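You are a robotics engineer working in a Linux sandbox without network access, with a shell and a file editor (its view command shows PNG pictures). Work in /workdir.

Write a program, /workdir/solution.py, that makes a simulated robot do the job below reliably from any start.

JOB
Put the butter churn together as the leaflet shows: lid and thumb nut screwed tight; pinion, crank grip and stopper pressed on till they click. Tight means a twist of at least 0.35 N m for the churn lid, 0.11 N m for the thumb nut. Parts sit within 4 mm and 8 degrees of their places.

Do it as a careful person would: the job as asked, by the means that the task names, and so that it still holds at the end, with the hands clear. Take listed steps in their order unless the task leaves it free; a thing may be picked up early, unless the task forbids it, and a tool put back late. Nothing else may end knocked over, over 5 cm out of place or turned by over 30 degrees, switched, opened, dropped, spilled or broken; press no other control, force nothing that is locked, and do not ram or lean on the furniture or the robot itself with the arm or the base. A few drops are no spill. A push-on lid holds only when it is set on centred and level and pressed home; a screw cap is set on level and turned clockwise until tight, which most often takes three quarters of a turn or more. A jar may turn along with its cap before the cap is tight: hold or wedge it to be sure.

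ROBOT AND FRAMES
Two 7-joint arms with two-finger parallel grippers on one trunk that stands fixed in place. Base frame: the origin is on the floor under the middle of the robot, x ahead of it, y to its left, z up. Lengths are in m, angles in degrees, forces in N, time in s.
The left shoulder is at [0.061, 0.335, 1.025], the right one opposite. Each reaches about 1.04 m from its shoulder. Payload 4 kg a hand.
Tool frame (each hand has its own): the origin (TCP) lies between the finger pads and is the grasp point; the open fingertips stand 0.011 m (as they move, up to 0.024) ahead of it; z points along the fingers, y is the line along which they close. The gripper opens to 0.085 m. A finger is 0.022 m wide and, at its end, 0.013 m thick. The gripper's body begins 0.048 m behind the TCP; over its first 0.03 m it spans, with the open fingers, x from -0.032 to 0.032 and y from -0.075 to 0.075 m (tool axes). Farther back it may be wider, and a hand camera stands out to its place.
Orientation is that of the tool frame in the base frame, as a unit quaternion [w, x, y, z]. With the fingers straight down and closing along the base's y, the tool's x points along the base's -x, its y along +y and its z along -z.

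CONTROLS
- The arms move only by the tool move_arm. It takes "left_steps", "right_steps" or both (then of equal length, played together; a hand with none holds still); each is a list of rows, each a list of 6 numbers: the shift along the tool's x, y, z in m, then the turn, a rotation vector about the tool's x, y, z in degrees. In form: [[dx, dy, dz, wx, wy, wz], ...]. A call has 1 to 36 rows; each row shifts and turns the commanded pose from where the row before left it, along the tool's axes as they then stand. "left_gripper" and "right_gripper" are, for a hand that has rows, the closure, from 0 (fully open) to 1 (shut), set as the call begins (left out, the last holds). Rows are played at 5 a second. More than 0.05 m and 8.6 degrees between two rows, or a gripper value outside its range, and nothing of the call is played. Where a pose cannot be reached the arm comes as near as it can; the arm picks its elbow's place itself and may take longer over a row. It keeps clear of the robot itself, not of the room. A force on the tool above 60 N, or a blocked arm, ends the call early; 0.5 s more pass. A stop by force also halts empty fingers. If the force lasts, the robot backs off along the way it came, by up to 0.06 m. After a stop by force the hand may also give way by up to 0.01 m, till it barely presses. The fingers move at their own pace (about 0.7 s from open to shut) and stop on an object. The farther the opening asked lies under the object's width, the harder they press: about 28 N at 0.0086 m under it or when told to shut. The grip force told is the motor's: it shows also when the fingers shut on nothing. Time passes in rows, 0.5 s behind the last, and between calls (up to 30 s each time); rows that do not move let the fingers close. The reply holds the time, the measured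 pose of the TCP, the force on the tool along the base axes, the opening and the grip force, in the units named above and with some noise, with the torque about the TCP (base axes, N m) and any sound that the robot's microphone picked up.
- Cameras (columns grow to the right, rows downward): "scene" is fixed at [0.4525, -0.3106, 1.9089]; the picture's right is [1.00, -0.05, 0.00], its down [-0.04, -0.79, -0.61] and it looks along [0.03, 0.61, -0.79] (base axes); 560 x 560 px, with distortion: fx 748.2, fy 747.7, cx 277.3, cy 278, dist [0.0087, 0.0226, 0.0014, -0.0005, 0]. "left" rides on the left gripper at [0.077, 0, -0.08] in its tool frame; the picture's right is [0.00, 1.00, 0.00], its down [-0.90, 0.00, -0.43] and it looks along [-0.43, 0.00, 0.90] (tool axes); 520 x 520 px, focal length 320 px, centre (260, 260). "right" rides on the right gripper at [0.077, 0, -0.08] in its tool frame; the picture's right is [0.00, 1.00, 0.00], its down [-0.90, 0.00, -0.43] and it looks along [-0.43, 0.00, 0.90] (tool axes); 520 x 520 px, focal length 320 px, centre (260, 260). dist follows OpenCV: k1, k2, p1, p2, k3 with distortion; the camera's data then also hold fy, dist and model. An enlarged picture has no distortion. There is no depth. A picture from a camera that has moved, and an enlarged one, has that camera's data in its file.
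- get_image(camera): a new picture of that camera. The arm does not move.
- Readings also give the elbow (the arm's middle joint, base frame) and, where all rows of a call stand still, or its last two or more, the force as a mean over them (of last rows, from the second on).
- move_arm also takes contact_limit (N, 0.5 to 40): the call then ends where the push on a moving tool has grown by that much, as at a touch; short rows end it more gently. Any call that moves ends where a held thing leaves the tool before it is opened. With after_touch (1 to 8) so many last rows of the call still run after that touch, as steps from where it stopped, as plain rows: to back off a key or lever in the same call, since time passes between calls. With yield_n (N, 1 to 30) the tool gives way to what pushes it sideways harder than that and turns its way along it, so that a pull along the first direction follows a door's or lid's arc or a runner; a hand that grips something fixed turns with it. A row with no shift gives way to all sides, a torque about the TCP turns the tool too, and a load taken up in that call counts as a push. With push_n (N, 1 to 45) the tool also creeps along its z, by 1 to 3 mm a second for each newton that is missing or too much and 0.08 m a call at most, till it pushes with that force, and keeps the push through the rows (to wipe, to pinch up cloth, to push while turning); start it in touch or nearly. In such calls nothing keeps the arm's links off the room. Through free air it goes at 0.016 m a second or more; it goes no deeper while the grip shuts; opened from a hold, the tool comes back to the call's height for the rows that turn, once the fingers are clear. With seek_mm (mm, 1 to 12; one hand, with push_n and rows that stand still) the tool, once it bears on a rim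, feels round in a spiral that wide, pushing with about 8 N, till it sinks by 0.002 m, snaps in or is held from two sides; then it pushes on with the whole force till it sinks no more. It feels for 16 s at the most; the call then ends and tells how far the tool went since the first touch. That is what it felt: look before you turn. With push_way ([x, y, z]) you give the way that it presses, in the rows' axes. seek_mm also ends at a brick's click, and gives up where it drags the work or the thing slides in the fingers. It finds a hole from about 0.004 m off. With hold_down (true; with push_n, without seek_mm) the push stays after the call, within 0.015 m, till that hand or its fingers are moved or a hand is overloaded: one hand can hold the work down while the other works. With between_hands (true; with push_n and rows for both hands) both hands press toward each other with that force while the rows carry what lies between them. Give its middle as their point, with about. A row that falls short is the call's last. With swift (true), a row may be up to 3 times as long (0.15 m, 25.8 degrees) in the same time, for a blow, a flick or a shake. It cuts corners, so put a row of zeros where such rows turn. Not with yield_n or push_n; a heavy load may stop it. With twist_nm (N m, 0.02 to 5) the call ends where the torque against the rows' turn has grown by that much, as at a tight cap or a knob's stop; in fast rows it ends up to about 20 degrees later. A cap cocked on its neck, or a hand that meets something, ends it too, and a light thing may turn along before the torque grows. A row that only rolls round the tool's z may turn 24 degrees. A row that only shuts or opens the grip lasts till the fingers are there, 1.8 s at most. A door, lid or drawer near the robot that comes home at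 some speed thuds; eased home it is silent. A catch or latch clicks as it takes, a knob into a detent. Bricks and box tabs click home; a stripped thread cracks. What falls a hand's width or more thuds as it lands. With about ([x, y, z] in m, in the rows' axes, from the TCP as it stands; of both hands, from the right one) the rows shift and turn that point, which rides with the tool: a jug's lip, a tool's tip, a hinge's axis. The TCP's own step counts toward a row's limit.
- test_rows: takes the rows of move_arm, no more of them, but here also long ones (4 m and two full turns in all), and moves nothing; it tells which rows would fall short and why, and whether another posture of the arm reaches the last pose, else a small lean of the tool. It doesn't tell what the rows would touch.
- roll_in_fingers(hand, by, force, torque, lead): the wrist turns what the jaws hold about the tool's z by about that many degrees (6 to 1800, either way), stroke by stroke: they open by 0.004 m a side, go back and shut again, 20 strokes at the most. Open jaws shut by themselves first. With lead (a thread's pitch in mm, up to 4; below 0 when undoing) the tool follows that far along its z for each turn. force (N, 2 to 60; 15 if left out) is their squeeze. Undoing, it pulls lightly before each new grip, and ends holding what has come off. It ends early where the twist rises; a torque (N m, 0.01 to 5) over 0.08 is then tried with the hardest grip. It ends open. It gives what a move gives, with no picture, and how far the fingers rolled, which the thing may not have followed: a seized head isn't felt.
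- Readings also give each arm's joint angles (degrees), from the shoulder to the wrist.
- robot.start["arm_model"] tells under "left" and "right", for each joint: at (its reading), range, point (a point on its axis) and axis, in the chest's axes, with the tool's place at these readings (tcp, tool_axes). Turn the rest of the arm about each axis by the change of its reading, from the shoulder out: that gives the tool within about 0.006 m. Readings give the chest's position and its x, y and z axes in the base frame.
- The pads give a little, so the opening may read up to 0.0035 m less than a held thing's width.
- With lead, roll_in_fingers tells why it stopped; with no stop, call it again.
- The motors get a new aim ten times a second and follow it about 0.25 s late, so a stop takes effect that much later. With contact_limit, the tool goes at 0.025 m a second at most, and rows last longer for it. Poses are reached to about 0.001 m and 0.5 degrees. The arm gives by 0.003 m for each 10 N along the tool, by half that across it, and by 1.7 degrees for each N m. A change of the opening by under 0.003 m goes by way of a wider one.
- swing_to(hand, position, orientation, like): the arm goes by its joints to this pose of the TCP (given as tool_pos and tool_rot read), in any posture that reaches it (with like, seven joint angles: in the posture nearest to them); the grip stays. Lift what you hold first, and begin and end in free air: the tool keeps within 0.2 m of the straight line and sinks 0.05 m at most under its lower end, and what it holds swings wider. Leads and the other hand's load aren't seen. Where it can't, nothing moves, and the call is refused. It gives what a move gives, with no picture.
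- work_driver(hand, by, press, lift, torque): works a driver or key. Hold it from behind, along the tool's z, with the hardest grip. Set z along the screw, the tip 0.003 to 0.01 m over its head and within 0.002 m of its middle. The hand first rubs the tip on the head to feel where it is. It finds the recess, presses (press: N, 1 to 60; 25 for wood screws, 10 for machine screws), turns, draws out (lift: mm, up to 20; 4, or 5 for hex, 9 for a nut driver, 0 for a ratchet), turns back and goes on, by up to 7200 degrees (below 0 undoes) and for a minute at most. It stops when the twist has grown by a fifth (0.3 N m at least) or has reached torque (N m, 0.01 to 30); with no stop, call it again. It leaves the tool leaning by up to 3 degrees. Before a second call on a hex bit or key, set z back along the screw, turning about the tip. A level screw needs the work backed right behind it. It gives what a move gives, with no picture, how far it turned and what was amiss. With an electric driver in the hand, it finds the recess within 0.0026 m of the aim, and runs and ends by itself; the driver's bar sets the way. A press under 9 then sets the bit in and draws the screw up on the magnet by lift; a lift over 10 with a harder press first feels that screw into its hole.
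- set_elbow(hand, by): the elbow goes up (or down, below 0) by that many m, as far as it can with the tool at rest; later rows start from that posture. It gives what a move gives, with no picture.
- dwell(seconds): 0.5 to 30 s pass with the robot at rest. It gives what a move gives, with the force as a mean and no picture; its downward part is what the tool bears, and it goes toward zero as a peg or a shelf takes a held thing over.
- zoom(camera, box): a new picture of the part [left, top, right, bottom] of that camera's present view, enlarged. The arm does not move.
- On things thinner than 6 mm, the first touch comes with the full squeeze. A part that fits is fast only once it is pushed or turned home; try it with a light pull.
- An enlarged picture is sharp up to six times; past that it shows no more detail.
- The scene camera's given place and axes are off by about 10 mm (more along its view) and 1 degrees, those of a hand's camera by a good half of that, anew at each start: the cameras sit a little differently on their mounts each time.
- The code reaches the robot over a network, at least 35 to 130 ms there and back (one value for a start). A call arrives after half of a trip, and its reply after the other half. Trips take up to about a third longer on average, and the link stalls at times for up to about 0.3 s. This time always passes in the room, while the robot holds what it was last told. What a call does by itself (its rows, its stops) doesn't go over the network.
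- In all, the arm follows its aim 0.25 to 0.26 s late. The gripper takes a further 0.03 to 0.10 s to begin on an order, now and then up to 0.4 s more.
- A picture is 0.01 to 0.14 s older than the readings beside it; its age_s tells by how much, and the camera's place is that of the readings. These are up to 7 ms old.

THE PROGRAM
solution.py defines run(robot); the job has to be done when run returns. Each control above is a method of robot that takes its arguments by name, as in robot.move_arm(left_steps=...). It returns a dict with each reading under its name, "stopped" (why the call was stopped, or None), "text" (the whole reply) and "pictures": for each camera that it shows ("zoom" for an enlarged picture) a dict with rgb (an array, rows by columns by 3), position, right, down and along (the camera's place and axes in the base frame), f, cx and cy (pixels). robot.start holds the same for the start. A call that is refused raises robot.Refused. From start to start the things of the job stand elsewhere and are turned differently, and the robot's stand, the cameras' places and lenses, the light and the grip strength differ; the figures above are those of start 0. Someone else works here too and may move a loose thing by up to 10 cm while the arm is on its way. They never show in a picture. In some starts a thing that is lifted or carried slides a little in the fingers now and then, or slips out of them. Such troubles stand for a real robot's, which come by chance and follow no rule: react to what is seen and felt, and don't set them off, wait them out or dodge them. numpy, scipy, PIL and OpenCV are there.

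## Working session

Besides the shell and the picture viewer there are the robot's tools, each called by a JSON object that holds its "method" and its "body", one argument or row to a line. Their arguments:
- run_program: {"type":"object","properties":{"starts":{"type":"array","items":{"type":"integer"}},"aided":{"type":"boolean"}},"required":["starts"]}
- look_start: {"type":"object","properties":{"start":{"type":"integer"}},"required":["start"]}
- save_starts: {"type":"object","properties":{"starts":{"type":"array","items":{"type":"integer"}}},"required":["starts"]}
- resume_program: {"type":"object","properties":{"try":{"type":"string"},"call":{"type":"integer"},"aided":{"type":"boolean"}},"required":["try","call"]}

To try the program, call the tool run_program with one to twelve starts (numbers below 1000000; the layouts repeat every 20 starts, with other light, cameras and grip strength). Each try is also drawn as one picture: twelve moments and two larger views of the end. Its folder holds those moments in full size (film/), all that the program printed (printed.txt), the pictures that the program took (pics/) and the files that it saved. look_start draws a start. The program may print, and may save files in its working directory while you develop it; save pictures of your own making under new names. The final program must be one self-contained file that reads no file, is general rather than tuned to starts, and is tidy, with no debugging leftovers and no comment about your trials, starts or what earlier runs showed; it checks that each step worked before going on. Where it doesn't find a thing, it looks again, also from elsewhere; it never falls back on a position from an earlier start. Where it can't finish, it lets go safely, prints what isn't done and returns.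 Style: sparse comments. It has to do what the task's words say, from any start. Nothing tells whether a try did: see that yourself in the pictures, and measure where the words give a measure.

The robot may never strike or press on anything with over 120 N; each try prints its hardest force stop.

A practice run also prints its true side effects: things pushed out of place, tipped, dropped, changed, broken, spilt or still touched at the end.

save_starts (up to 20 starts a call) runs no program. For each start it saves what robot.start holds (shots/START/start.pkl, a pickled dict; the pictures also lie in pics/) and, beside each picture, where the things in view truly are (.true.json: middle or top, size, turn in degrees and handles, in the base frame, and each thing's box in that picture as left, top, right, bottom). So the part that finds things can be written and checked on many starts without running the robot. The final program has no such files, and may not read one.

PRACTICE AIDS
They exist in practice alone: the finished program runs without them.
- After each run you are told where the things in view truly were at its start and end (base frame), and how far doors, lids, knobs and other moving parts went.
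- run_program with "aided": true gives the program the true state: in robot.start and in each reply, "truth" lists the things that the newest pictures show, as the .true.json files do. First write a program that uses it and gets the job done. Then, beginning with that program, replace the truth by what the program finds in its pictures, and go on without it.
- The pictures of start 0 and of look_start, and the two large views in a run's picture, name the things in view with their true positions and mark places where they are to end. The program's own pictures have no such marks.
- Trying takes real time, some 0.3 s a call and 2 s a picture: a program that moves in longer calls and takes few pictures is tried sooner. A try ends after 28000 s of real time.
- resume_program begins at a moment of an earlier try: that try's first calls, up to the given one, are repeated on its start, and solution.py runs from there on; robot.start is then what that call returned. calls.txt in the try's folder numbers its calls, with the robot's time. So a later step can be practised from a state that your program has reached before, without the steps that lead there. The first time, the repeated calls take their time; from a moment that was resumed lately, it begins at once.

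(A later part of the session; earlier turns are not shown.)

View /workdir/runs/049_start208/film.png

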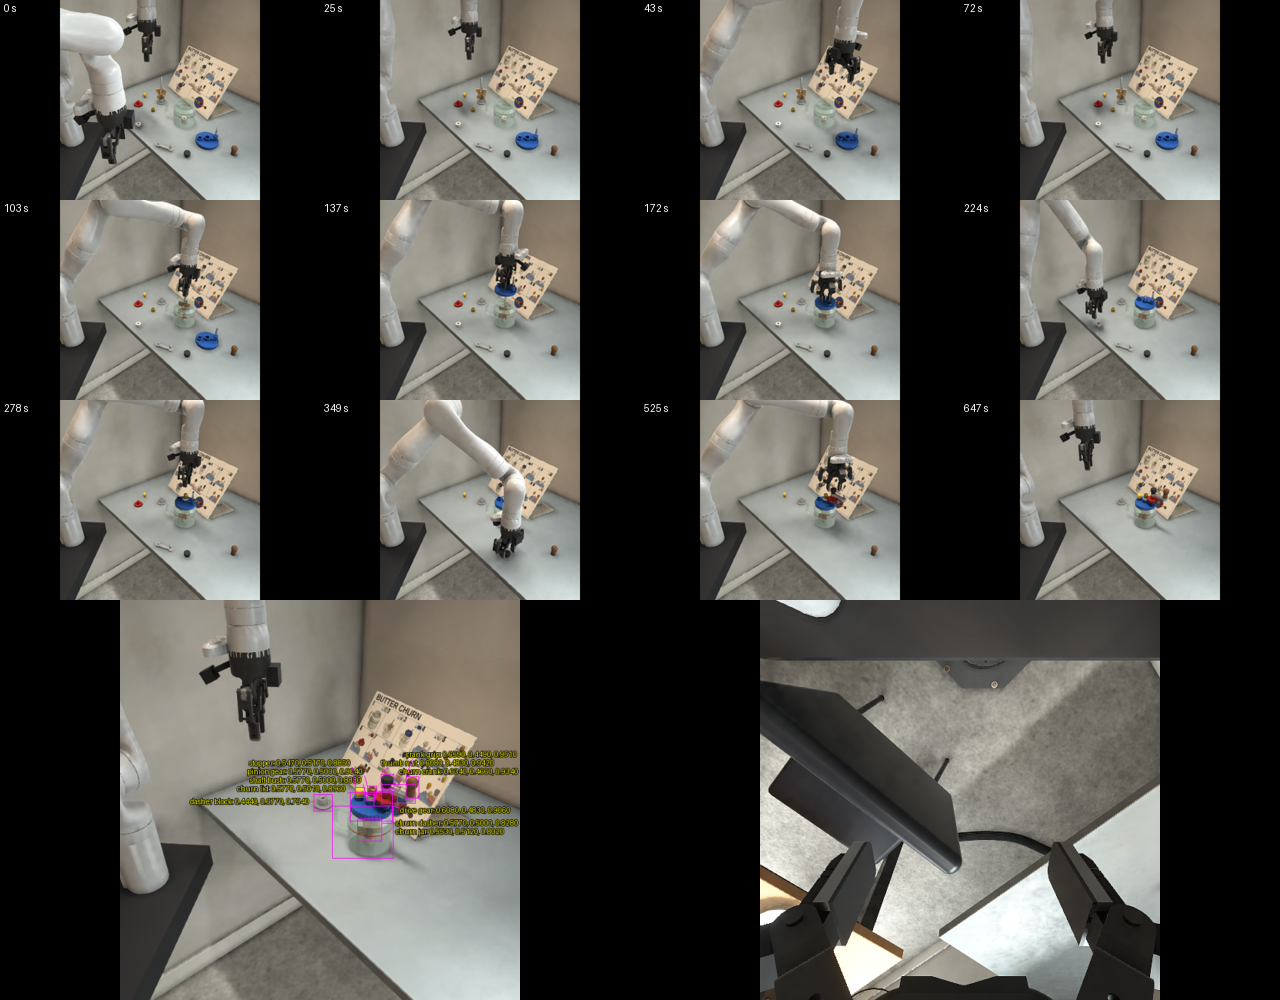

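```bash
cd /workdir && cat dev/g_job.py
```

```text
# ----------------------------------------------------------------- the job

class Job(Bench):
    surveyed, squared, presses = False, False, 0

    def seat(self, name):
        host, place, _ = SEATS[name]
        return self.at[host] @ Pose(np.multiply(place, MM))

    def yaws_for(self, name):
        """The lid and the crank are to end pointing away from the handle, the gear's teeth between the pinion's."""
        if name == "gear":
            phase = wrap(self.at["lid"].yaw - self.at["pinion"].yaw, 36) / 36
            return (np.arange(26) + phase - 0.5) * 360 / 26
        return {"lid": [-9], "crank": [0]}.get(name, range(0, 360, 10))

    def places(self, name):
        return [(yaw, self.seat(name) @ Pose(R=spin(yaw))) for yaw in self.yaws_for(name)]

    def reaches(self, places, in_hand):
        return any(workable(place @ in_hand.inv()) for _, place in places)

    def upright_grasps(self, name):
        """For a far seat the hand has to lean."""
        places = self.places(name)
        for cost, tool, opening in super().upright_grasps(name):
            yield cost + 15 * (not self.reaches(places, tool.inv() @ self.at[name])), tool, opening

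    @property
    def clicked(self):
        return self.hand.heard.rfind("snap") > self.hand.heard.rfind("pop")

    def on_seat(self, name):
        off = self.seat(name).inv() @ self.at[name]
        low, high = -0.009 if name in SCREWED else -0.004, 0.006 if name in PRESSED else 0.003
        turned = name == "crank" and abs(off.yaw) > 20
        return np.hypot(*off.p[:2]) < 0.006 and low < off.p[2] < high and off.tilt < 9 and not turned

    # ---- looking at the churn

    def find_jar(self):
        """What the hand holds may hide the handle, so the jar is taken to have kept its heading."""
        heading = self.at["jar"].R
        self.search("jar")
        self.put("jar", Pose(self.at["jar"].p, heading))

    def find_lid(self):
        """Look down on the churn from one side after another, however it may have been moved or turned."""
        shape, top = lid_with(self.churn), POOR
        for yaw in (-20, -90, -160):
            self.travel(above(self.at["lid"].p, self.table + 0.32, yaw), WIDEST)
            view = self.hand.look()
            view.screen(view.screens + self.things(view, set(self.at) - {self.held}))
            fit = locate(view, shape, [self.at["lid"]], 0.11, ON_TABLE, 180)
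            if fit.score > top:
                top = fit.score
                self.put("lid", fit.pose)
            if top > SURE:
                break

    def sight_churn(self, name, swing):
        view, shape, pose = self.picture_of(name), SHAPES[name], self.at[name]
        fit = best([refine([view], shape, pose, ON_TABLE), locate(view, shape, [pose], 0.012, ON_TABLE, swing)])
        if fit.score < (0.3 if np.linalg.norm(fit.pose.p - pose.p) < 0.003 else GOOD):
            self.forget(name)
            self.find_lid() if name == "lid" else self.find_jar()
            raise Trouble("the churn is not where it was")
        self.put(name, fit.pose)
        self.astray = False

    def shaft_tip(self):
        """The dasher leans a little in its bearing; under the lid only the end of its shaft shows."""
        shape = SHAFT_END if "lid" in self.churn else SHAPES["dasher"]
        guess = Pose(self.seat("dasher").p, spin(self.at["dasher"].yaw))
        view = self.hand.look(guess(shape.middle), 2 * shape.reach + 0.04)
        view.screen(view.screens + self.things(view, ["dasher"]))
        if shape is SHAFT_END:
            fit = locate(view, shape, [Pose(guess.p, spin(bearing(guess.p - view.pose.p)))], 0.007, ON_TABLE[:5] + (0,))
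        else:
            fit = best(refine([view], shape, pose, (0.3, 0.3, 0.3, 0.7, 0.7, 8), hinge=(0, 0, 0.012))
                       for pose in leanings(guess, 1.2, 2.6))
        return fit.pose(UP * shape.height)

    def look_over(self, name):
        """Go above a seat and sight the churn, which work on it may have dragged."""
        self.travel(above(self.seat(name).p, self.table + 0.3), WIDEST)
        if "lid" in self.churn:
            self.sight_churn("lid", 20)

    def sight_on_seat(self, name, swing):
        """The best fit of a part on its seat, fast or still loose; the dasher may lean, the crank droops."""
        seat = self.seat(name)
        if name in self.at:
            seat = seat @ Pose(R=spin(self.at[name].yaw - seat.yaw))
        view = self.picture_of(name, seat, 0.14 if name == "crank" and swing > 30 else 0.035)
        if name == "crank":
            droop = turn((0, 1, 0), 1.5 if "nut" in self.churn else 5)
            guesses, swing = [seat @ Pose(R=spin(a) @ droop) for a in np.arange(-swing, swing + 1, 2)], 0
        elif name == "dasher":
            guesses = leanings(seat, 2.8)
        else:
            heights = (-NUT_TRAVEL, -NUT_TRAVEL / 2) if name == "nut" else (0.003,) if name in PRESSED else ()
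            guesses = [seat.raised(height) for height in (0, *heights)]
        return locate(view, SHAPES[name], guesses, 0.006, (1, 1, 0.7, 0.5, 0.5, 5), swing)

    def sight_crank(self):
        fit = self.sight_on_seat("crank", 10)
        if fit.score < GOOD:
            self.look_over("crank")
            self.at["crank"] = self.sight_on_seat("crank", 180).pose
            raise Trouble("the crank is not where it was")
        self.at["crank"] = fit.pose

    def see_seated(self, name, swing):
        fit = self.sight_on_seat(name, swing)
        self.at[name] = fit.pose
        if name not in PRESSED and not (fit.score > GOOD and self.on_seat(name)):
            self.forget(name)
            raise Trouble("it did not stay on its seat")

    def find(self, name):
        """A part that fell near the churn may have landed on its seat."""
        seat, fit = self.seat(name), Fit(None, 0.0)
        if np.linalg.norm((self.last_seen.get(name, SHOULDER) - seat.p)[:2]) < 0.05:
            self.look_over(name)
            fit = self.sight_on_seat(name, 180)
        if fit.score > 0.75 or self.search(name):
            if fit.score < GOOD:
                self.last_seen[name] = seat.p
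                raise Trouble("it is nowhere to be seen")
            self.at[name] = fit.pose

    # ---- fitting

    def hover(self, place, target):
        """Bring the held part near `place`, but so that it does not hide `target` from the camera."""
        tool = self.tool_for(place.at_height(self.top_of_churn() + 0.025))
        camera = tool @ CAMERA
        ray = camera.R @ [0, -0.47 if self.held == "lid" else -0.33, 1]
        self.travel(within_reach(tool.shifted(target - camera.p - ray * (target - camera.p)[2] / ray[2])))

    def insist_on_grip(self):
        self.check_grip()
        if not self.well_held():
            raise Trouble("it has slid in the fingers")

    def set_on(self, name):
        """Slide the held part onto its seat."""
        *_, yaw, place = self.choose((0, self.tool_for(place), self.hand.opening + 0.012, yaw, place)
                                     for yaw, place in self.places(name))
        host = "lid" if "lid" in self.churn else "jar"
        self.hover(place, self.middle(host))
        self.sight_churn(host, 0 if name == "lid" else 10)
        if name == "grip":
            self.hover(place, self.seat(name).p)
            self.sight_crank()
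        seat = self.seat(name) @ Pose(R=spin(yaw))
        over = seat.shifted(seat.axis * SEATS[name][2] * MM)
        if name == "lid":
            over.p[:2] = self.shaft_tip()[:2]
        self.insist_on_grip()
        self.travel(self.tool_for(over.raised(0.115 if name == "dasher" else 0.035)))
        self.insist_on_grip()
        if name == "bush":
            over.p[:2] = self.shaft_tip()[:2]
        if self.lower(over.raised(0.02 if name == "lid" else 0.006)) or not self.slide_on(seat, over):
            self.hand.go(self.tool_for(self.load.at_height(over.p[2] + 0.025)), speed=0.008)
            raise Trouble("it does not go on")
        self.seated = True

    def slide_on(self, seat, over):
        """Lower the held part from `over`; whether it came to bear on its seat."""
        hand, sought = self.hand, self.held == "bush"
        slack = {"dasher": 0.007, "lid": 0.004}.get(self.held, 0.002)
        for _ in range(6):
            entering = self.load.p[2] > over.p[2] - 0.005 > seat.p[2]
            self.lower(*[over.raised(-0.007)] * int(entering), seat.raised(-0.002))
            before = self.load.p[2]
            if not self.clicked:
                hand.press(7)
            height = self.load.p[2]
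            if self.clicked or height < seat.p[2] + slack:
                return height > seat.p[2] - max(slack, 0.004)
            if height > before - 0.001:
                if height < over.p[2] - 0.004 or sought:
                    return self.held in PRESSED and height < over.p[2] - 0.004
                hand.press(8, seek_mm=3)
                sought = True
        return False

    def press_home(self):
        for force in (7, 12, 18):
            if not self.clicked:
                self.hand.press(force)
        self.presses += 1
        self.release()

    def regrip_lid(self):
        hand = self.hand
        grasp = hand.pose.turned(spin(180), self.load.p)
        self.release(0.016)
        hand.go(hand.pose.raised(0.085))
        hand.go(*glide(hand.aim, grasp.raised(0.085)))
        hand.lift_elbow()
        hand.go(grasp.raised(0.05), speed=0.015)
        hand.go(grasp, speed=0.005, contact_limit=6)
        self.close_on("lid", PARTS["lid"].width)
        self.seated = True

    def strain(self, force, angle, pivot):
        """Turn a little further and tell the twist.

        Pressing down keeps the jar from turning along; giving way sideways keeps it flat on its foot."""
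        hand = self.hand
        rows = hand.clockwise(angle, pivot, 1.5)
        rows[0][:3] += hand.aim.R.T @ np.multiply(hand.read("ft_force"), (0.3 * MM, 0.3 * MM, 0))
        hand.press(force, rows + [STILL] * 3)
        return hand.read("wrist_torque")[2]

    def screw_lid(self):
        hand, snug, strained = self.hand, False, 0
        for _ in range(40):
            room = wrist_turn(hand.aim) + 275
            if room < 5:
                self.regrip_lid()
            elif not snug:
                snug = hand.press(18, hand.clockwise(room, self.load.p, 6), twist_nm=0.15)
            else:
                strained += 1
                twist = self.strain(25 if strained < 9 else 35, 4.5, self.load.p)
                if twist > LID_TWIST:
                    break
                snug = twist > 0.1
        else:
            raise GiveUp("the lid does not get tight")
        if self.seat("lid").p[2] - self.load.p[2] < 0.001:
            raise GiveUp("the lid binds on its thread")
        self.release(0.016)
        self.put("jar", Pose(self.at["lid"].p, self.at["jar"].R).at_height(self.table))
        self.at["lid"] = self.at["jar"].raised(LID_TIGHT)
        self.churn.append("lid")
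        self.travel(Pose(self.at["lid"].p + UP * 0.15, pointing(self.at["jar"].yaw)))
        hand.lift_elbow()
        self.sight_churn("lid", 180)

    def tighten_nut(self):
        """Whether it gets tight; one reading of the twist is too noisy to go by."""
        hand, twists = self.hand, []
        back = max(-150 - wrist_turn(hand.aim), 0)
        hand.go(*glide(hand.aim, hand.aim.turned(spin(back), hand.aim.p)))
        hand.set_fingers(0)
        while len(twists) < 30 and sum(twists[-3:]) / 3 < NUT_TWIST:
            twists.append(self.strain(12, 1.5, hand.aim.p))
        return sum(twists[-3:]) / 3 >= NUT_TWIST

    def screw_nut(self):
        hand, seat = self.hand, self.seat("nut")
        tight = any(hand.roll(1800, 0.07, NUT_PITCH) for _ in range(4)) and self.tighten_nut()
        self.release()
        self.put("lid", self.at["lid"].shifted((self.at["nut"].p - seat.p) * [1, 1, 0]))
        self.find_lid()
        self.look_over("nut")
        self.see_seated("nut", 180)
        if not tight:
            raise Trouble("it does not get tight")
        if seat.p[2] - self.at["nut"].p[2] < NUT_TRAVEL / 2:
            raise GiveUp("the nut binds on its thread")
        self.churn.append("nut")

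    def square_crank(self):
        """The nut drags the crank round; fingers that close about its pin bring it back."""
        for _ in range(12):
            self.look_over("crank")
            self.at["crank"], seat = self.sight_on_seat("crank", 180).pose, self.seat("crank")
            off = wrap(self.at["crank"].yaw - seat.yaw)
            if abs(off) < 3:
                break
            goal = seat @ Pose(R=spin(off - np.clip(off, -22, 22)))
            tips = goal(np.add(SEATS["grip"][1], (0, 0, 5)) * MM)
            axes = [(abs(lean), pointing(goal.yaw + yaw, lean)) for yaw in (0, 180) for lean in range(-32, 33, 8)]
            tool, wide = self.choose((cost, Pose(tips - R[:, 2] * tip_reach(0.01), R), 0.07) for cost, R in axes)
            self.travel(backed(tool, 0.05), wide)
            if not self.hand.go(tool, speed=0.005, contact_limit=6):
                for opening in (0.04, 0.02, 0.01, 0.06):
                    self.hand.set_fingers(opening)
        else:
            print("The crank does not point the way that the leaflet shows.")
        self.squared = True

    def fasten(self, name):
        """Make the part on its seat fast, let go of it and see that it stays there."""
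        if not self.held and (name in SCREWED or name in PRESSED and not self.clicked):
            self.take_hold(name)
            self.seated = True
        if name in SCREWED:
            return self.screw_lid() if name == "lid" else self.screw_nut()
        if self.held:
            self.press_home() if name in PRESSED else self.release(0.022 if name == "dasher" else 0.012)
            self.hand.go(*way_out(self.hand.pose, 0.06), speed=0.02)
            self.see_seated(name, 20)
        if name in PRESSED and not self.clicked:
            if self.presses < 4 or np.linalg.norm(self.at[name].p - self.seat(name).p) > 0.004:
                raise Trouble("it does not click")
            print(f"No click was heard from the {name}, but it is pressed down to its seat.")
        self.churn.append(name)

    def take_off(self, name):
        """Lift a part that seems to sit badly on the churn; if it does not come away, it is fast on its seat."""
        self.take_hold(name)
        grasp = self.hand.aim
        self.seated = bool(self.hand.go(grasp.raised(0.03), speed=0.003, contact_limit=3))
        self.hand.go(grasp, speed=0.003) if self.seated else self.check_grip()

    def advance(self, name):
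        """Do what comes next for this part."""
        if name not in self.at:
            self.find(name)
        elif self.seated or not self.held and self.on_seat(name):
            self.fasten(name)
        elif not self.held:
            self.take_off(name) if self.at[name].p[2] > self.table + 0.1 else self.pick(name)
        elif self.well_held() and self.reaches(self.places(name), self.in_hand):
            self.set_on(name)
        else:
            self.put_down()

    def look_round(self):
        self.survey()
        self.travel(above(self.at["jar"].p, self.table + 0.28))
        self.sight_churn("jar", 180)
        self.surveyed = True

    def persist(self, step, done):
        troubles = []
        for _ in range(50):
            if done() or len(troubles) > 13:
                break
            try:
                step()
            except (Trouble, self.robot.Refused) as trouble:
                troubles.append(str(trouble))
                self.awkward.append(self.chosen)
                if isinstance(trouble, Lost):
                    self.lose()
        if not done():
            raise GiveUp(troubles[-1] if troubles else "it cannot be grasped squarely")

    def assemble(self):
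        Hand(self.robot, "right").go(PARKED)
        self.persist(self.look_round, lambda: self.surveyed)
        for name in ORDER:
            self.hand.heard, self.presses = "", 0
            self.persist(lambda: self.advance(name), lambda: name in self.churn)
            if name == "nut":
                self.persist(self.square_crank, lambda: self.squared)

    def withdraw(self):
        """Put down what is held and take the hand clear."""
        for _ in range(4):
            try:
                if self.held:
                    self.release(0.016) if self.seated else self.put_down()
                return self.travel(CLEAR)
            except Lost:
                self.lose()
            except Exception as trouble:
                print("Withdrawing:", trouble)


def run(robot):
    job = Job(robot)
    try:
        job.assemble()
    except Exception as reason:
        print(f"Stopped: {reason}. Not fitted:", ", ".join(name for name in ORDER if name not in job.churn))
    else:
        print("The churn is put together.")
    job.withdraw()
```

```bash
cd /workdir && rm -rf runs/*/pics && ls runs/049_start208 && tail -5 runs/049_start208/calls.txt | cut -c1-300
```

```text
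calls.txt
film
film.png
printed.txt
solution.py
327 641.0 s move_arm
328 642.8 s move_arm
329 642.9 s zoom
330 646.2 s move_arm
331 647.2 s move_arm
```

{"method": "run_program", "body": {
  "starts": [214,215,216,217,218,219,221]
}}

```text
start 214: the program ran to its end; ended at 589 s after 460 calls; force stops 0; side effects: none; picture: runs/050_start214/film.png
truly, at the start (base frame, m): churn jar middle [0.538, 0.544, 0.802], turned -23.0 degrees; churn dasher middle [0.403, 0.639, 0.829], turned 51.0 degrees; shaft bush middle [0.389, 0.528, 0.75], turned 39.0 degrees; drive gear middle [0.281, 0.589, 0.752], turned 37.0 degrees; churn crank middle [0.481, 0.319, 0.756], turned -32.0 degrees; churn lid middle [0.691, 0.356, 0.782], turned -23.0 degrees; pinion gear middle [0.431, 0.481, 0.75], turned 23.0 degrees; thumb nut middle [0.562, 0.294, 0.751], turned 55.0 degrees; crank grip middle [0.78, 0.287, 0.762], turned 18.0 degrees; stopper middle [0.285, 0.668, 0.754], turned 50.0 degrees; dasher block middle [0.403, 0.639, 0.754], turned 51.0 degrees
truly, at the end (base frame, m): churn jar middle [0.538, 0.544, 0.802], turned -23.0 degrees; churn dasher middle [0.403, 0.639, 0.829], turned 51.0 degrees; shaft bush middle [0.389, 0.528, 0.75], turned 39.0 degrees; drive gear middle [0.281, 0.589, 0.752], turned 37.0 degrees; churn crank middle [0.481, 0.319, 0.756], turned -32.0 degrees; churn lid middle [0.691, 0.356, 0.782], turned -23.0 degrees; pinion gear middle [0.431, 0.481, 0.75], turned 23.0 degrees; thumb nut middle [0.562, 0.294, 0.751], turned 55.0 degrees; crank grip middle [0.78, 0.287, 0.762], turned 18.0 degrees; stopper middle [0.285, 0.668, 0.754], turned 50.0 degrees; dasher block middle [0.403, 0.639, 0.754], turned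 51.0 degrees
Stopped: out of reach. Not fitted: dasher, lid, bush, pinion, gear, crank, nut, grip, stopper

start 215: the program ran to its end; ended at 630 s after 281 calls; force stops 0; side effects: none; picture: runs/050_start215/film.png
truly, at the start (base frame, m): churn jar middle [0.52, 0.503, 0.802], turned -17.0 degrees; churn dasher middle [0.458, 0.659, 0.829], turned 42.0 degrees; shaft bush middle [0.344, 0.557, 0.75], turned 47.0 degrees; drive gear middle [0.372, 0.627, 0.752], turned 52.0 degrees; churn crank middle [0.616, 0.344, 0.756], turned -54.0 degrees; churn lid middle [0.753, 0.417, 0.782], turned 10.0 degrees; pinion gear middle [0.334, 0.457, 0.75], turned 41.0 degrees; thumb nut middle [0.614, 0.239, 0.751], turned 51.0 degrees; crank grip middle [0.739, 0.22, 0.762], turned 27.0 degrees; stopper middle [0.329, 0.685, 0.754], turned 81.0 degrees; dasher block middle [0.458, 0.659, 0.754], turned 42.0 degrees; churn leaflet middle [0.666, 0.772, 0.873], turned -44.0 degrees
truly, at the end (base frame, m): churn jar middle [0.522, 0.502, 0.802], turned -20.0 degrees; churn dasher middle [0.548, 0.493, 0.828], turned 21.0 degrees; shaft bush middle [0.547, 0.493, 0.883], turned 27.0 degrees; drive gear middle [0.581, 0.48, 0.906], turned 30.0 degrees; churn crank middle [0.609, 0.469, 0.934], turned -21.0 degrees; churn lid middle [0.547, 0.493, 0.896], turned -20.0 degrees; pinion gear middle [0.548, 0.493, 0.904], turned 46.0 degrees; thumb nut middle [0.581, 0.48, 0.942], turned -48.0 degrees; crank grip middle [0.638, 0.458, 0.951], turned 46.0 degrees; stopper middle [0.515, 0.505, 0.885], turned 52.0 degrees; dasher block middle [0.458, 0.659, 0.754], turned 42.0 degrees
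The churn is put together.

start 216: the program ran to its end; ended at 627 s after 313 calls; force stops 0; side effects: none; picture: runs/050_start216/film.png
truly, at the start (base frame, m): churn jar middle [0.513, 0.526, 0.802], turned -60.0 degrees; churn dasher middle [0.402, 0.619, 0.829], turned 49.0 degrees; shaft bush middle [0.422, 0.459, 0.75], turned 71.0 degrees; drive gear middle [0.283, 0.602, 0.752], turned 24.0 degrees; churn crank middle [0.511, 0.282, 0.756], turned -34.0 degrees; churn lid middle [0.668, 0.368, 0.782], turned -56.0 degrees; pinion gear middle [0.379, 0.423, 0.75], turned 39.0 degrees; thumb nut middle [0.664, 0.237, 0.751], turned 66.0 degrees; crank grip middle [0.638, 0.162, 0.762], turned 82.0 degrees; stopper middle [0.36, 0.702, 0.754], turned 63.0 degrees; dasher block middle [0.402, 0.619, 0.754], turned 49.0 degrees
truly, at the end (base frame, m): churn jar middle [0.518, 0.524, 0.802], turned -66.0 degrees; churn dasher middle [0.529, 0.499, 0.828], turned 24.0 degrees; shaft bush middle [0.529, 0.5, 0.883], turned 29.0 degrees; drive gear middle [0.541, 0.466, 0.906], turned -38.0 degrees; churn crank middle [0.55, 0.437, 0.934], turned -72.0 degrees; churn lid middle [0.529, 0.5, 0.896], turned -71.0 degrees; pinion gear middle [0.529, 0.499, 0.904], turned 5.0 degrees; thumb nut middle [0.541, 0.466, 0.942], turned -26.0 degrees; crank grip middle [0.56, 0.408, 0.951], turned 110.0 degrees; stopper middle [0.518, 0.532, 0.885], turned -17.0 degrees; dasher block middle [0.402, 0.619, 0.754], turned 49.0 degrees
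The churn is put together.

start 217: the program ran to its end; ended at 685 s after 359 calls; force stops 0; side effects: none; picture: runs/050_start217/film.png
truly, at the start (base frame, m): churn jar middle [0.579, 0.514, 0.802], turned -51.0 degrees; churn dasher middle [0.457, 0.612, 0.829], turned 77.0 degrees; shaft bush middle [0.388, 0.464, 0.75], turned 43.0 degrees; drive gear middle [0.292, 0.626, 0.752], turned 31.0 degrees; churn crank middle [0.444, 0.4, 0.756], turned -39.0 degrees; churn lid middle [0.682, 0.381, 0.782], turned -36.0 degrees; pinion gear middle [0.36, 0.656, 0.75], turned 61.0 degrees; thumb nut middle [0.659, 0.268, 0.751], turned 62.0 degrees; crank grip middle [0.701, 0.159, 0.762], turned 50.0 degrees; stopper middle [0.396, 0.722, 0.754], turned 50.0 degrees; dasher block middle [0.457, 0.612, 0.754], turned 77.0 degrees
truly, at the end (base frame, m): churn jar middle [0.581, 0.514, 0.802], turned -52.0 degrees; churn dasher middle [0.597, 0.493, 0.828], turned 58.0 degrees; shaft bush middle [0.597, 0.493, 0.883], turned 31.0 degrees; drive gear middle [0.618, 0.465, 0.906], turned -16.0 degrees; churn crank middle [0.635, 0.439, 0.934], turned -57.0 degrees; churn lid middle [0.597, 0.493, 0.896], turned -54.0 degrees; pinion gear middle [0.597, 0.493, 0.904], turned 9.0 degrees; thumb nut middle [0.618, 0.464, 0.942], turned -28.0 degrees; crank grip middle [0.652, 0.413, 0.951], turned 74.0 degrees; stopper middle [0.577, 0.521, 0.885], turned -13.0 degrees; dasher block middle [0.457, 0.611, 0.754], turned 77.0 degrees
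The churn is put together.

start 218: the program ran to its end; ended at 754 s after 451 calls; force stops 0; side effects: none; picture: runs/050_start218/film.png
truly, at the start (base frame, m): churn jar middle [0.548, 0.502, 0.802], turned -38.0 degrees; churn dasher middle [0.384, 0.6, 0.829], turned 65.0 degrees; shaft bush middle [0.407, 0.444, 0.75], turned 12.0 degrees; drive gear middle [0.226, 0.617, 0.752], turned 68.0 degrees; churn crank middle [0.483, 0.377, 0.756], turned -32.0 degrees; churn lid middle [0.699, 0.403, 0.782], turned -30.0 degrees; pinion gear middle [0.302, 0.521, 0.75], turned 12.0 degrees; thumb nut middle [0.664, 0.303, 0.751], turned 52.0 degrees; crank grip middle [0.574, 0.263, 0.762], turned 67.0 degrees; stopper middle [0.41, 0.691, 0.754], turned 70.0 degrees; dasher block middle [0.384, 0.6, 0.754], turned 65.0 degrees
truly, at the end (base frame, m): churn jar middle [0.553, 0.501, 0.802], turned -47.0 degrees; churn dasher middle [0.572, 0.482, 0.828], turned 32.0 degrees; shaft bush middle [0.407, 0.501, 0.75], turned 17.0 degrees; drive gear middle [0.226, 0.617, 0.752], turned 68.0 degrees; churn crank middle [0.483, 0.377, 0.756], turned -32.0 degrees; churn lid middle [0.572, 0.481, 0.896], turned -48.0 degrees; pinion gear middle [0.302, 0.521, 0.75], turned 12.0 degrees; thumb nut middle [0.664, 0.303, 0.751], turned 52.0 degrees; crank grip middle [0.574, 0.263, 0.762], turned 67.0 degrees; stopper middle [0.41, 0.691, 0.754], turned 70.0 degrees; dasher block middle [0.384, 0.6, 0.754], turned 65.0 degrees
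Stopped: it does not go on. Not fitted: bush, pinion, gear, crank, nut, grip, stopper

start 219: the program ran to its end; ended at 705 s after 347 calls; force stops 0; side effects: none; picture: runs/050_start219/film.png
truly, at the start (base frame, m): churn jar middle [0.53, 0.545, 0.802], turned -56.0 degrees; churn dasher middle [0.457, 0.681, 0.829], turned 34.0 degrees; shaft bush middle [0.399, 0.464, 0.75], turned 71.0 degrees; drive gear middle [0.253, 0.634, 0.752], turned 75.0 degrees; churn crank middle [0.512, 0.306, 0.756], turned -54.0 degrees; churn lid middle [0.693, 0.347, 0.782], turned -12.0 degrees; pinion gear middle [0.382, 0.541, 0.75], turned 78.0 degrees; thumb nut middle [0.594, 0.26, 0.751], turned 48.0 degrees; crank grip middle [0.66, 0.181, 0.762], turned 16.0 degrees; stopper middle [0.317, 0.674, 0.754], turned 66.0 degrees; dasher block middle [0.457, 0.681, 0.754], turned 34.0 degrees
truly, at the end (base frame, m): churn jar middle [0.54, 0.544, 0.802], turned -73.0 degrees; churn dasher middle [0.548, 0.519, 0.828], turned 3.0 degrees; shaft bush middle [0.548, 0.518, 0.883], turned 36.0 degrees; drive gear middle [0.557, 0.484, 0.906], turned -5.0 degrees; churn crank middle [0.565, 0.454, 0.934], turned -76.0 degrees; churn lid middle [0.548, 0.518, 0.896], turned -75.0 degrees; pinion gear middle [0.548, 0.519, 0.904], turned 124.0 degrees; thumb nut middle [0.557, 0.484, 0.942], turned -51.0 degrees; crank grip middle [0.572, 0.424, 0.951], turned 31.0 degrees; stopper middle [0.539, 0.551, 0.885], turned -19.0 degrees
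The churn is put together.

start 221: the program ran to its end; ended at 675 s after 313 calls; force stops 0; side effects: none; picture: runs/050_start221/film.png
truly, at the start (base frame, m): churn jar middle [0.516, 0.508, 0.802], turned -27.0 degrees; churn dasher middle [0.478, 0.706, 0.829], turned 63.0 degrees; shaft bush middle [0.437, 0.431, 0.75], turned 46.0 degrees; drive gear middle [0.308, 0.642, 0.752], turned 51.0 degrees; churn crank middle [0.533, 0.284, 0.756], turned -44.0 degrees; churn lid middle [0.701, 0.391, 0.782], turned -45.0 degrees; pinion gear middle [0.339, 0.543, 0.75], turned 77.0 degrees; thumb nut middle [0.651, 0.267, 0.751], turned 40.0 degrees; crank grip middle [0.79, 0.261, 0.762], turned 10.0 degrees; stopper middle [0.451, 0.785, 0.754], turned 11.0 degrees; dasher block middle [0.478, 0.706, 0.754], turned 63.0 degrees; churn leaflet middle [0.769, 0.737, 0.873], turned -41.0 degrees
truly, at the end (base frame, m): churn jar middle [0.519, 0.51, 0.802], turned -29.0 degrees; churn dasher middle [0.543, 0.497, 0.828], turned 41.0 degrees; shaft bush middle [0.542, 0.497, 0.883], turned 34.0 degrees; drive gear middle [0.573, 0.479, 0.906], turned 11.0 degrees; churn crank middle [0.598, 0.462, 0.934], turned -32.0 degrees; churn lid middle [0.542, 0.497, 0.896], turned -32.0 degrees; pinion gear middle [0.543, 0.497, 0.904], turned 50.0 degrees; thumb nut middle [0.573, 0.478, 0.942], turned -63.0 degrees; crank grip middle [0.624, 0.446, 0.951], turned 29.0 degrees; stopper middle [0.514, 0.515, 0.885], turned -30.0 degrees
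The churn is put together.
```

View /workdir/runs/050_start214/film.png

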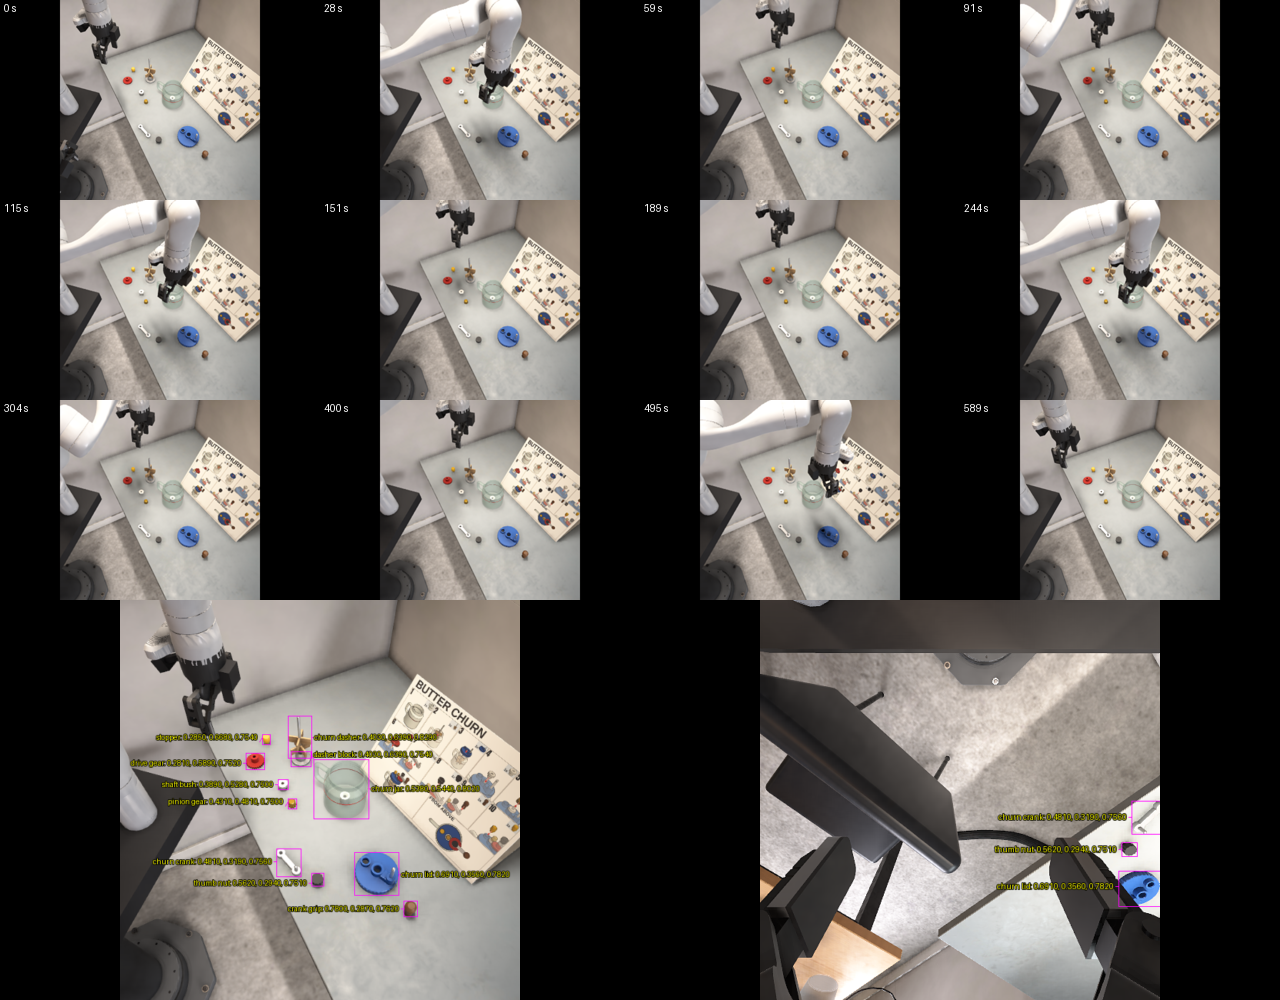

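```bash
cd /workdir; awk '{printf "%s:%s:%s ", $1,$2,$4} NR>110{exit}' runs/050_start214/calls.txt; echo; ls runs/050_start214/pics | grep png | head -60 | tr '\n' ' '; ls runs/050_start214/pics | wc -l
```

```text
1:2.2:move_arm 2:4.6:move_arm 3:4.7:zoom 4:4.9:zoom 5:7.5:zoom 6:9.8:zoom 7:11.1:zoom 8:12.5:zoom 9:13.5:zoom 10:15.0:zoom 11:16.1:zoom 12:17.2:zoom 13:18.6:zoom 14:19.7:zoom 15:20.9:zoom 16:21.9:zoom 17:23.1:zoom 18:27.8:move_arm 19:27.9:zoom 20:28.1:zoom 21:29.6:zoom 22:30.8:zoom 23:31.0:zoom 24:31.2:zoom 25:36.4:move_arm 26:36.5:zoom 27:36.8:zoom 28:36.9:zoom 29:39.7:move_arm 30:40.8:set_elbow 31:46.4:move_arm 32:48.0:set_elbow 33:48.1:zoom 34:48.3:zoom 35:51.2:zoom 36:53.4:zoom 37:54.6:zoom 38:55.8:zoom 39:56.7:zoom 40:57.9:zoom 41:58.8:zoom 42:59.6:zoom 43:60.5:zoom 44:61.8:zoom 45:62.7:zoom 46:63.7:zoom 47:64.7:zoom 48:65.7:zoom 49:69.8:move_arm 50:70.8:move_arm 51:70.9:zoom 52:71.1:zoom 53:72.6:zoom 54:74.0:zoom 55:74.2:zoom 56:74.4:zoom 57:79.7:move_arm 58:79.7:zoom 59:79.9:zoom 60:80.0:zoom 61:80.2:zoom 62:84.4:move_arm 63:85.3:set_elbow 64:91.0:move_arm 65:92.7:set_elbow 66:92.8:zoom 67:93.0:zoom 68:95.5:zoom 69:97.8:zoom 70:98.9:zoom 71:99.9:zoom 72:100.9:zoom 73:102.2:zoom 74:103.4:zoom 75:104.4:zoom 76:105.3:zoom 77:106.1:zoom 78:107.1:zoom 79:108.3:zoom 80:109.3:zoom 81:110.4:zoom 82:114.4:move_arm 83:115.4:move_arm 84:115.5:zoom 85:115.6:zoom 86:116.6:zoom 87:117.8:zoom 88:117.9:zoom 89:118.1:zoom 90:123.3:move_arm 91:123.4:zoom 92:123.6:zoom 93:123.7:zoom 94:123.8:zoom 95:128.1:move_arm 96:129.1:set_elbow 97:134.7:move_arm 98:136.4:set_elbow 99:136.6:zoom 100:136.8:zoom 101:138.6:zoom 102:140.7:zoom 103:141.7:zoom 104:142.9:zoom 105:144.0:zoom 106:145.4:zoom 107:146.3:zoom 108:147.2:zoom 109:148.1:zoom 110:149.0:zoom 111:150.5:zoom 
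000_left.png 000_right.png 000_scene.png 003_zoom.png 004_zoom.png 005_zoom.png 007_zoom.png 008_zoom.png 009_zoom.png 010_zoom.png 012_zoom.png 013_zoom.png 014_zoom.png 015_zoom.png 017_zoom.png 018_zoom.png 019_zoom.png 020_zoom.png 023_zoom.png 024_zoom.png 025_zoom.png 026_zoom.png 027_zoom.png 028_zoom.png 031_zoom.png 032_zoom.png 033_zoom.png 039_zoom.png 040_zoom.png 041_zoom.png 042_zoom.png 044_zoom.png 045_zoom.png 046_zoom.png 047_zoom.png 048_zoom.png 050_zoom.png 051_zoom.png 052_zoom.png 053_zoom.png 054_zoom.png 055_zoom.png 057_zoom.png 061_zoom.png 062_zoom.png 063_zoom.png 064_zoom.png 065_zoom.png 066_zoom.png 069_zoom.png 070_zoom.png 071_zoom.png 072_zoom.png 079_zoom.png 080_zoom.png 081_zoom.png 082_zoom.png 084_zoom.png 085_zoom.png 086_zoom.png 732
```

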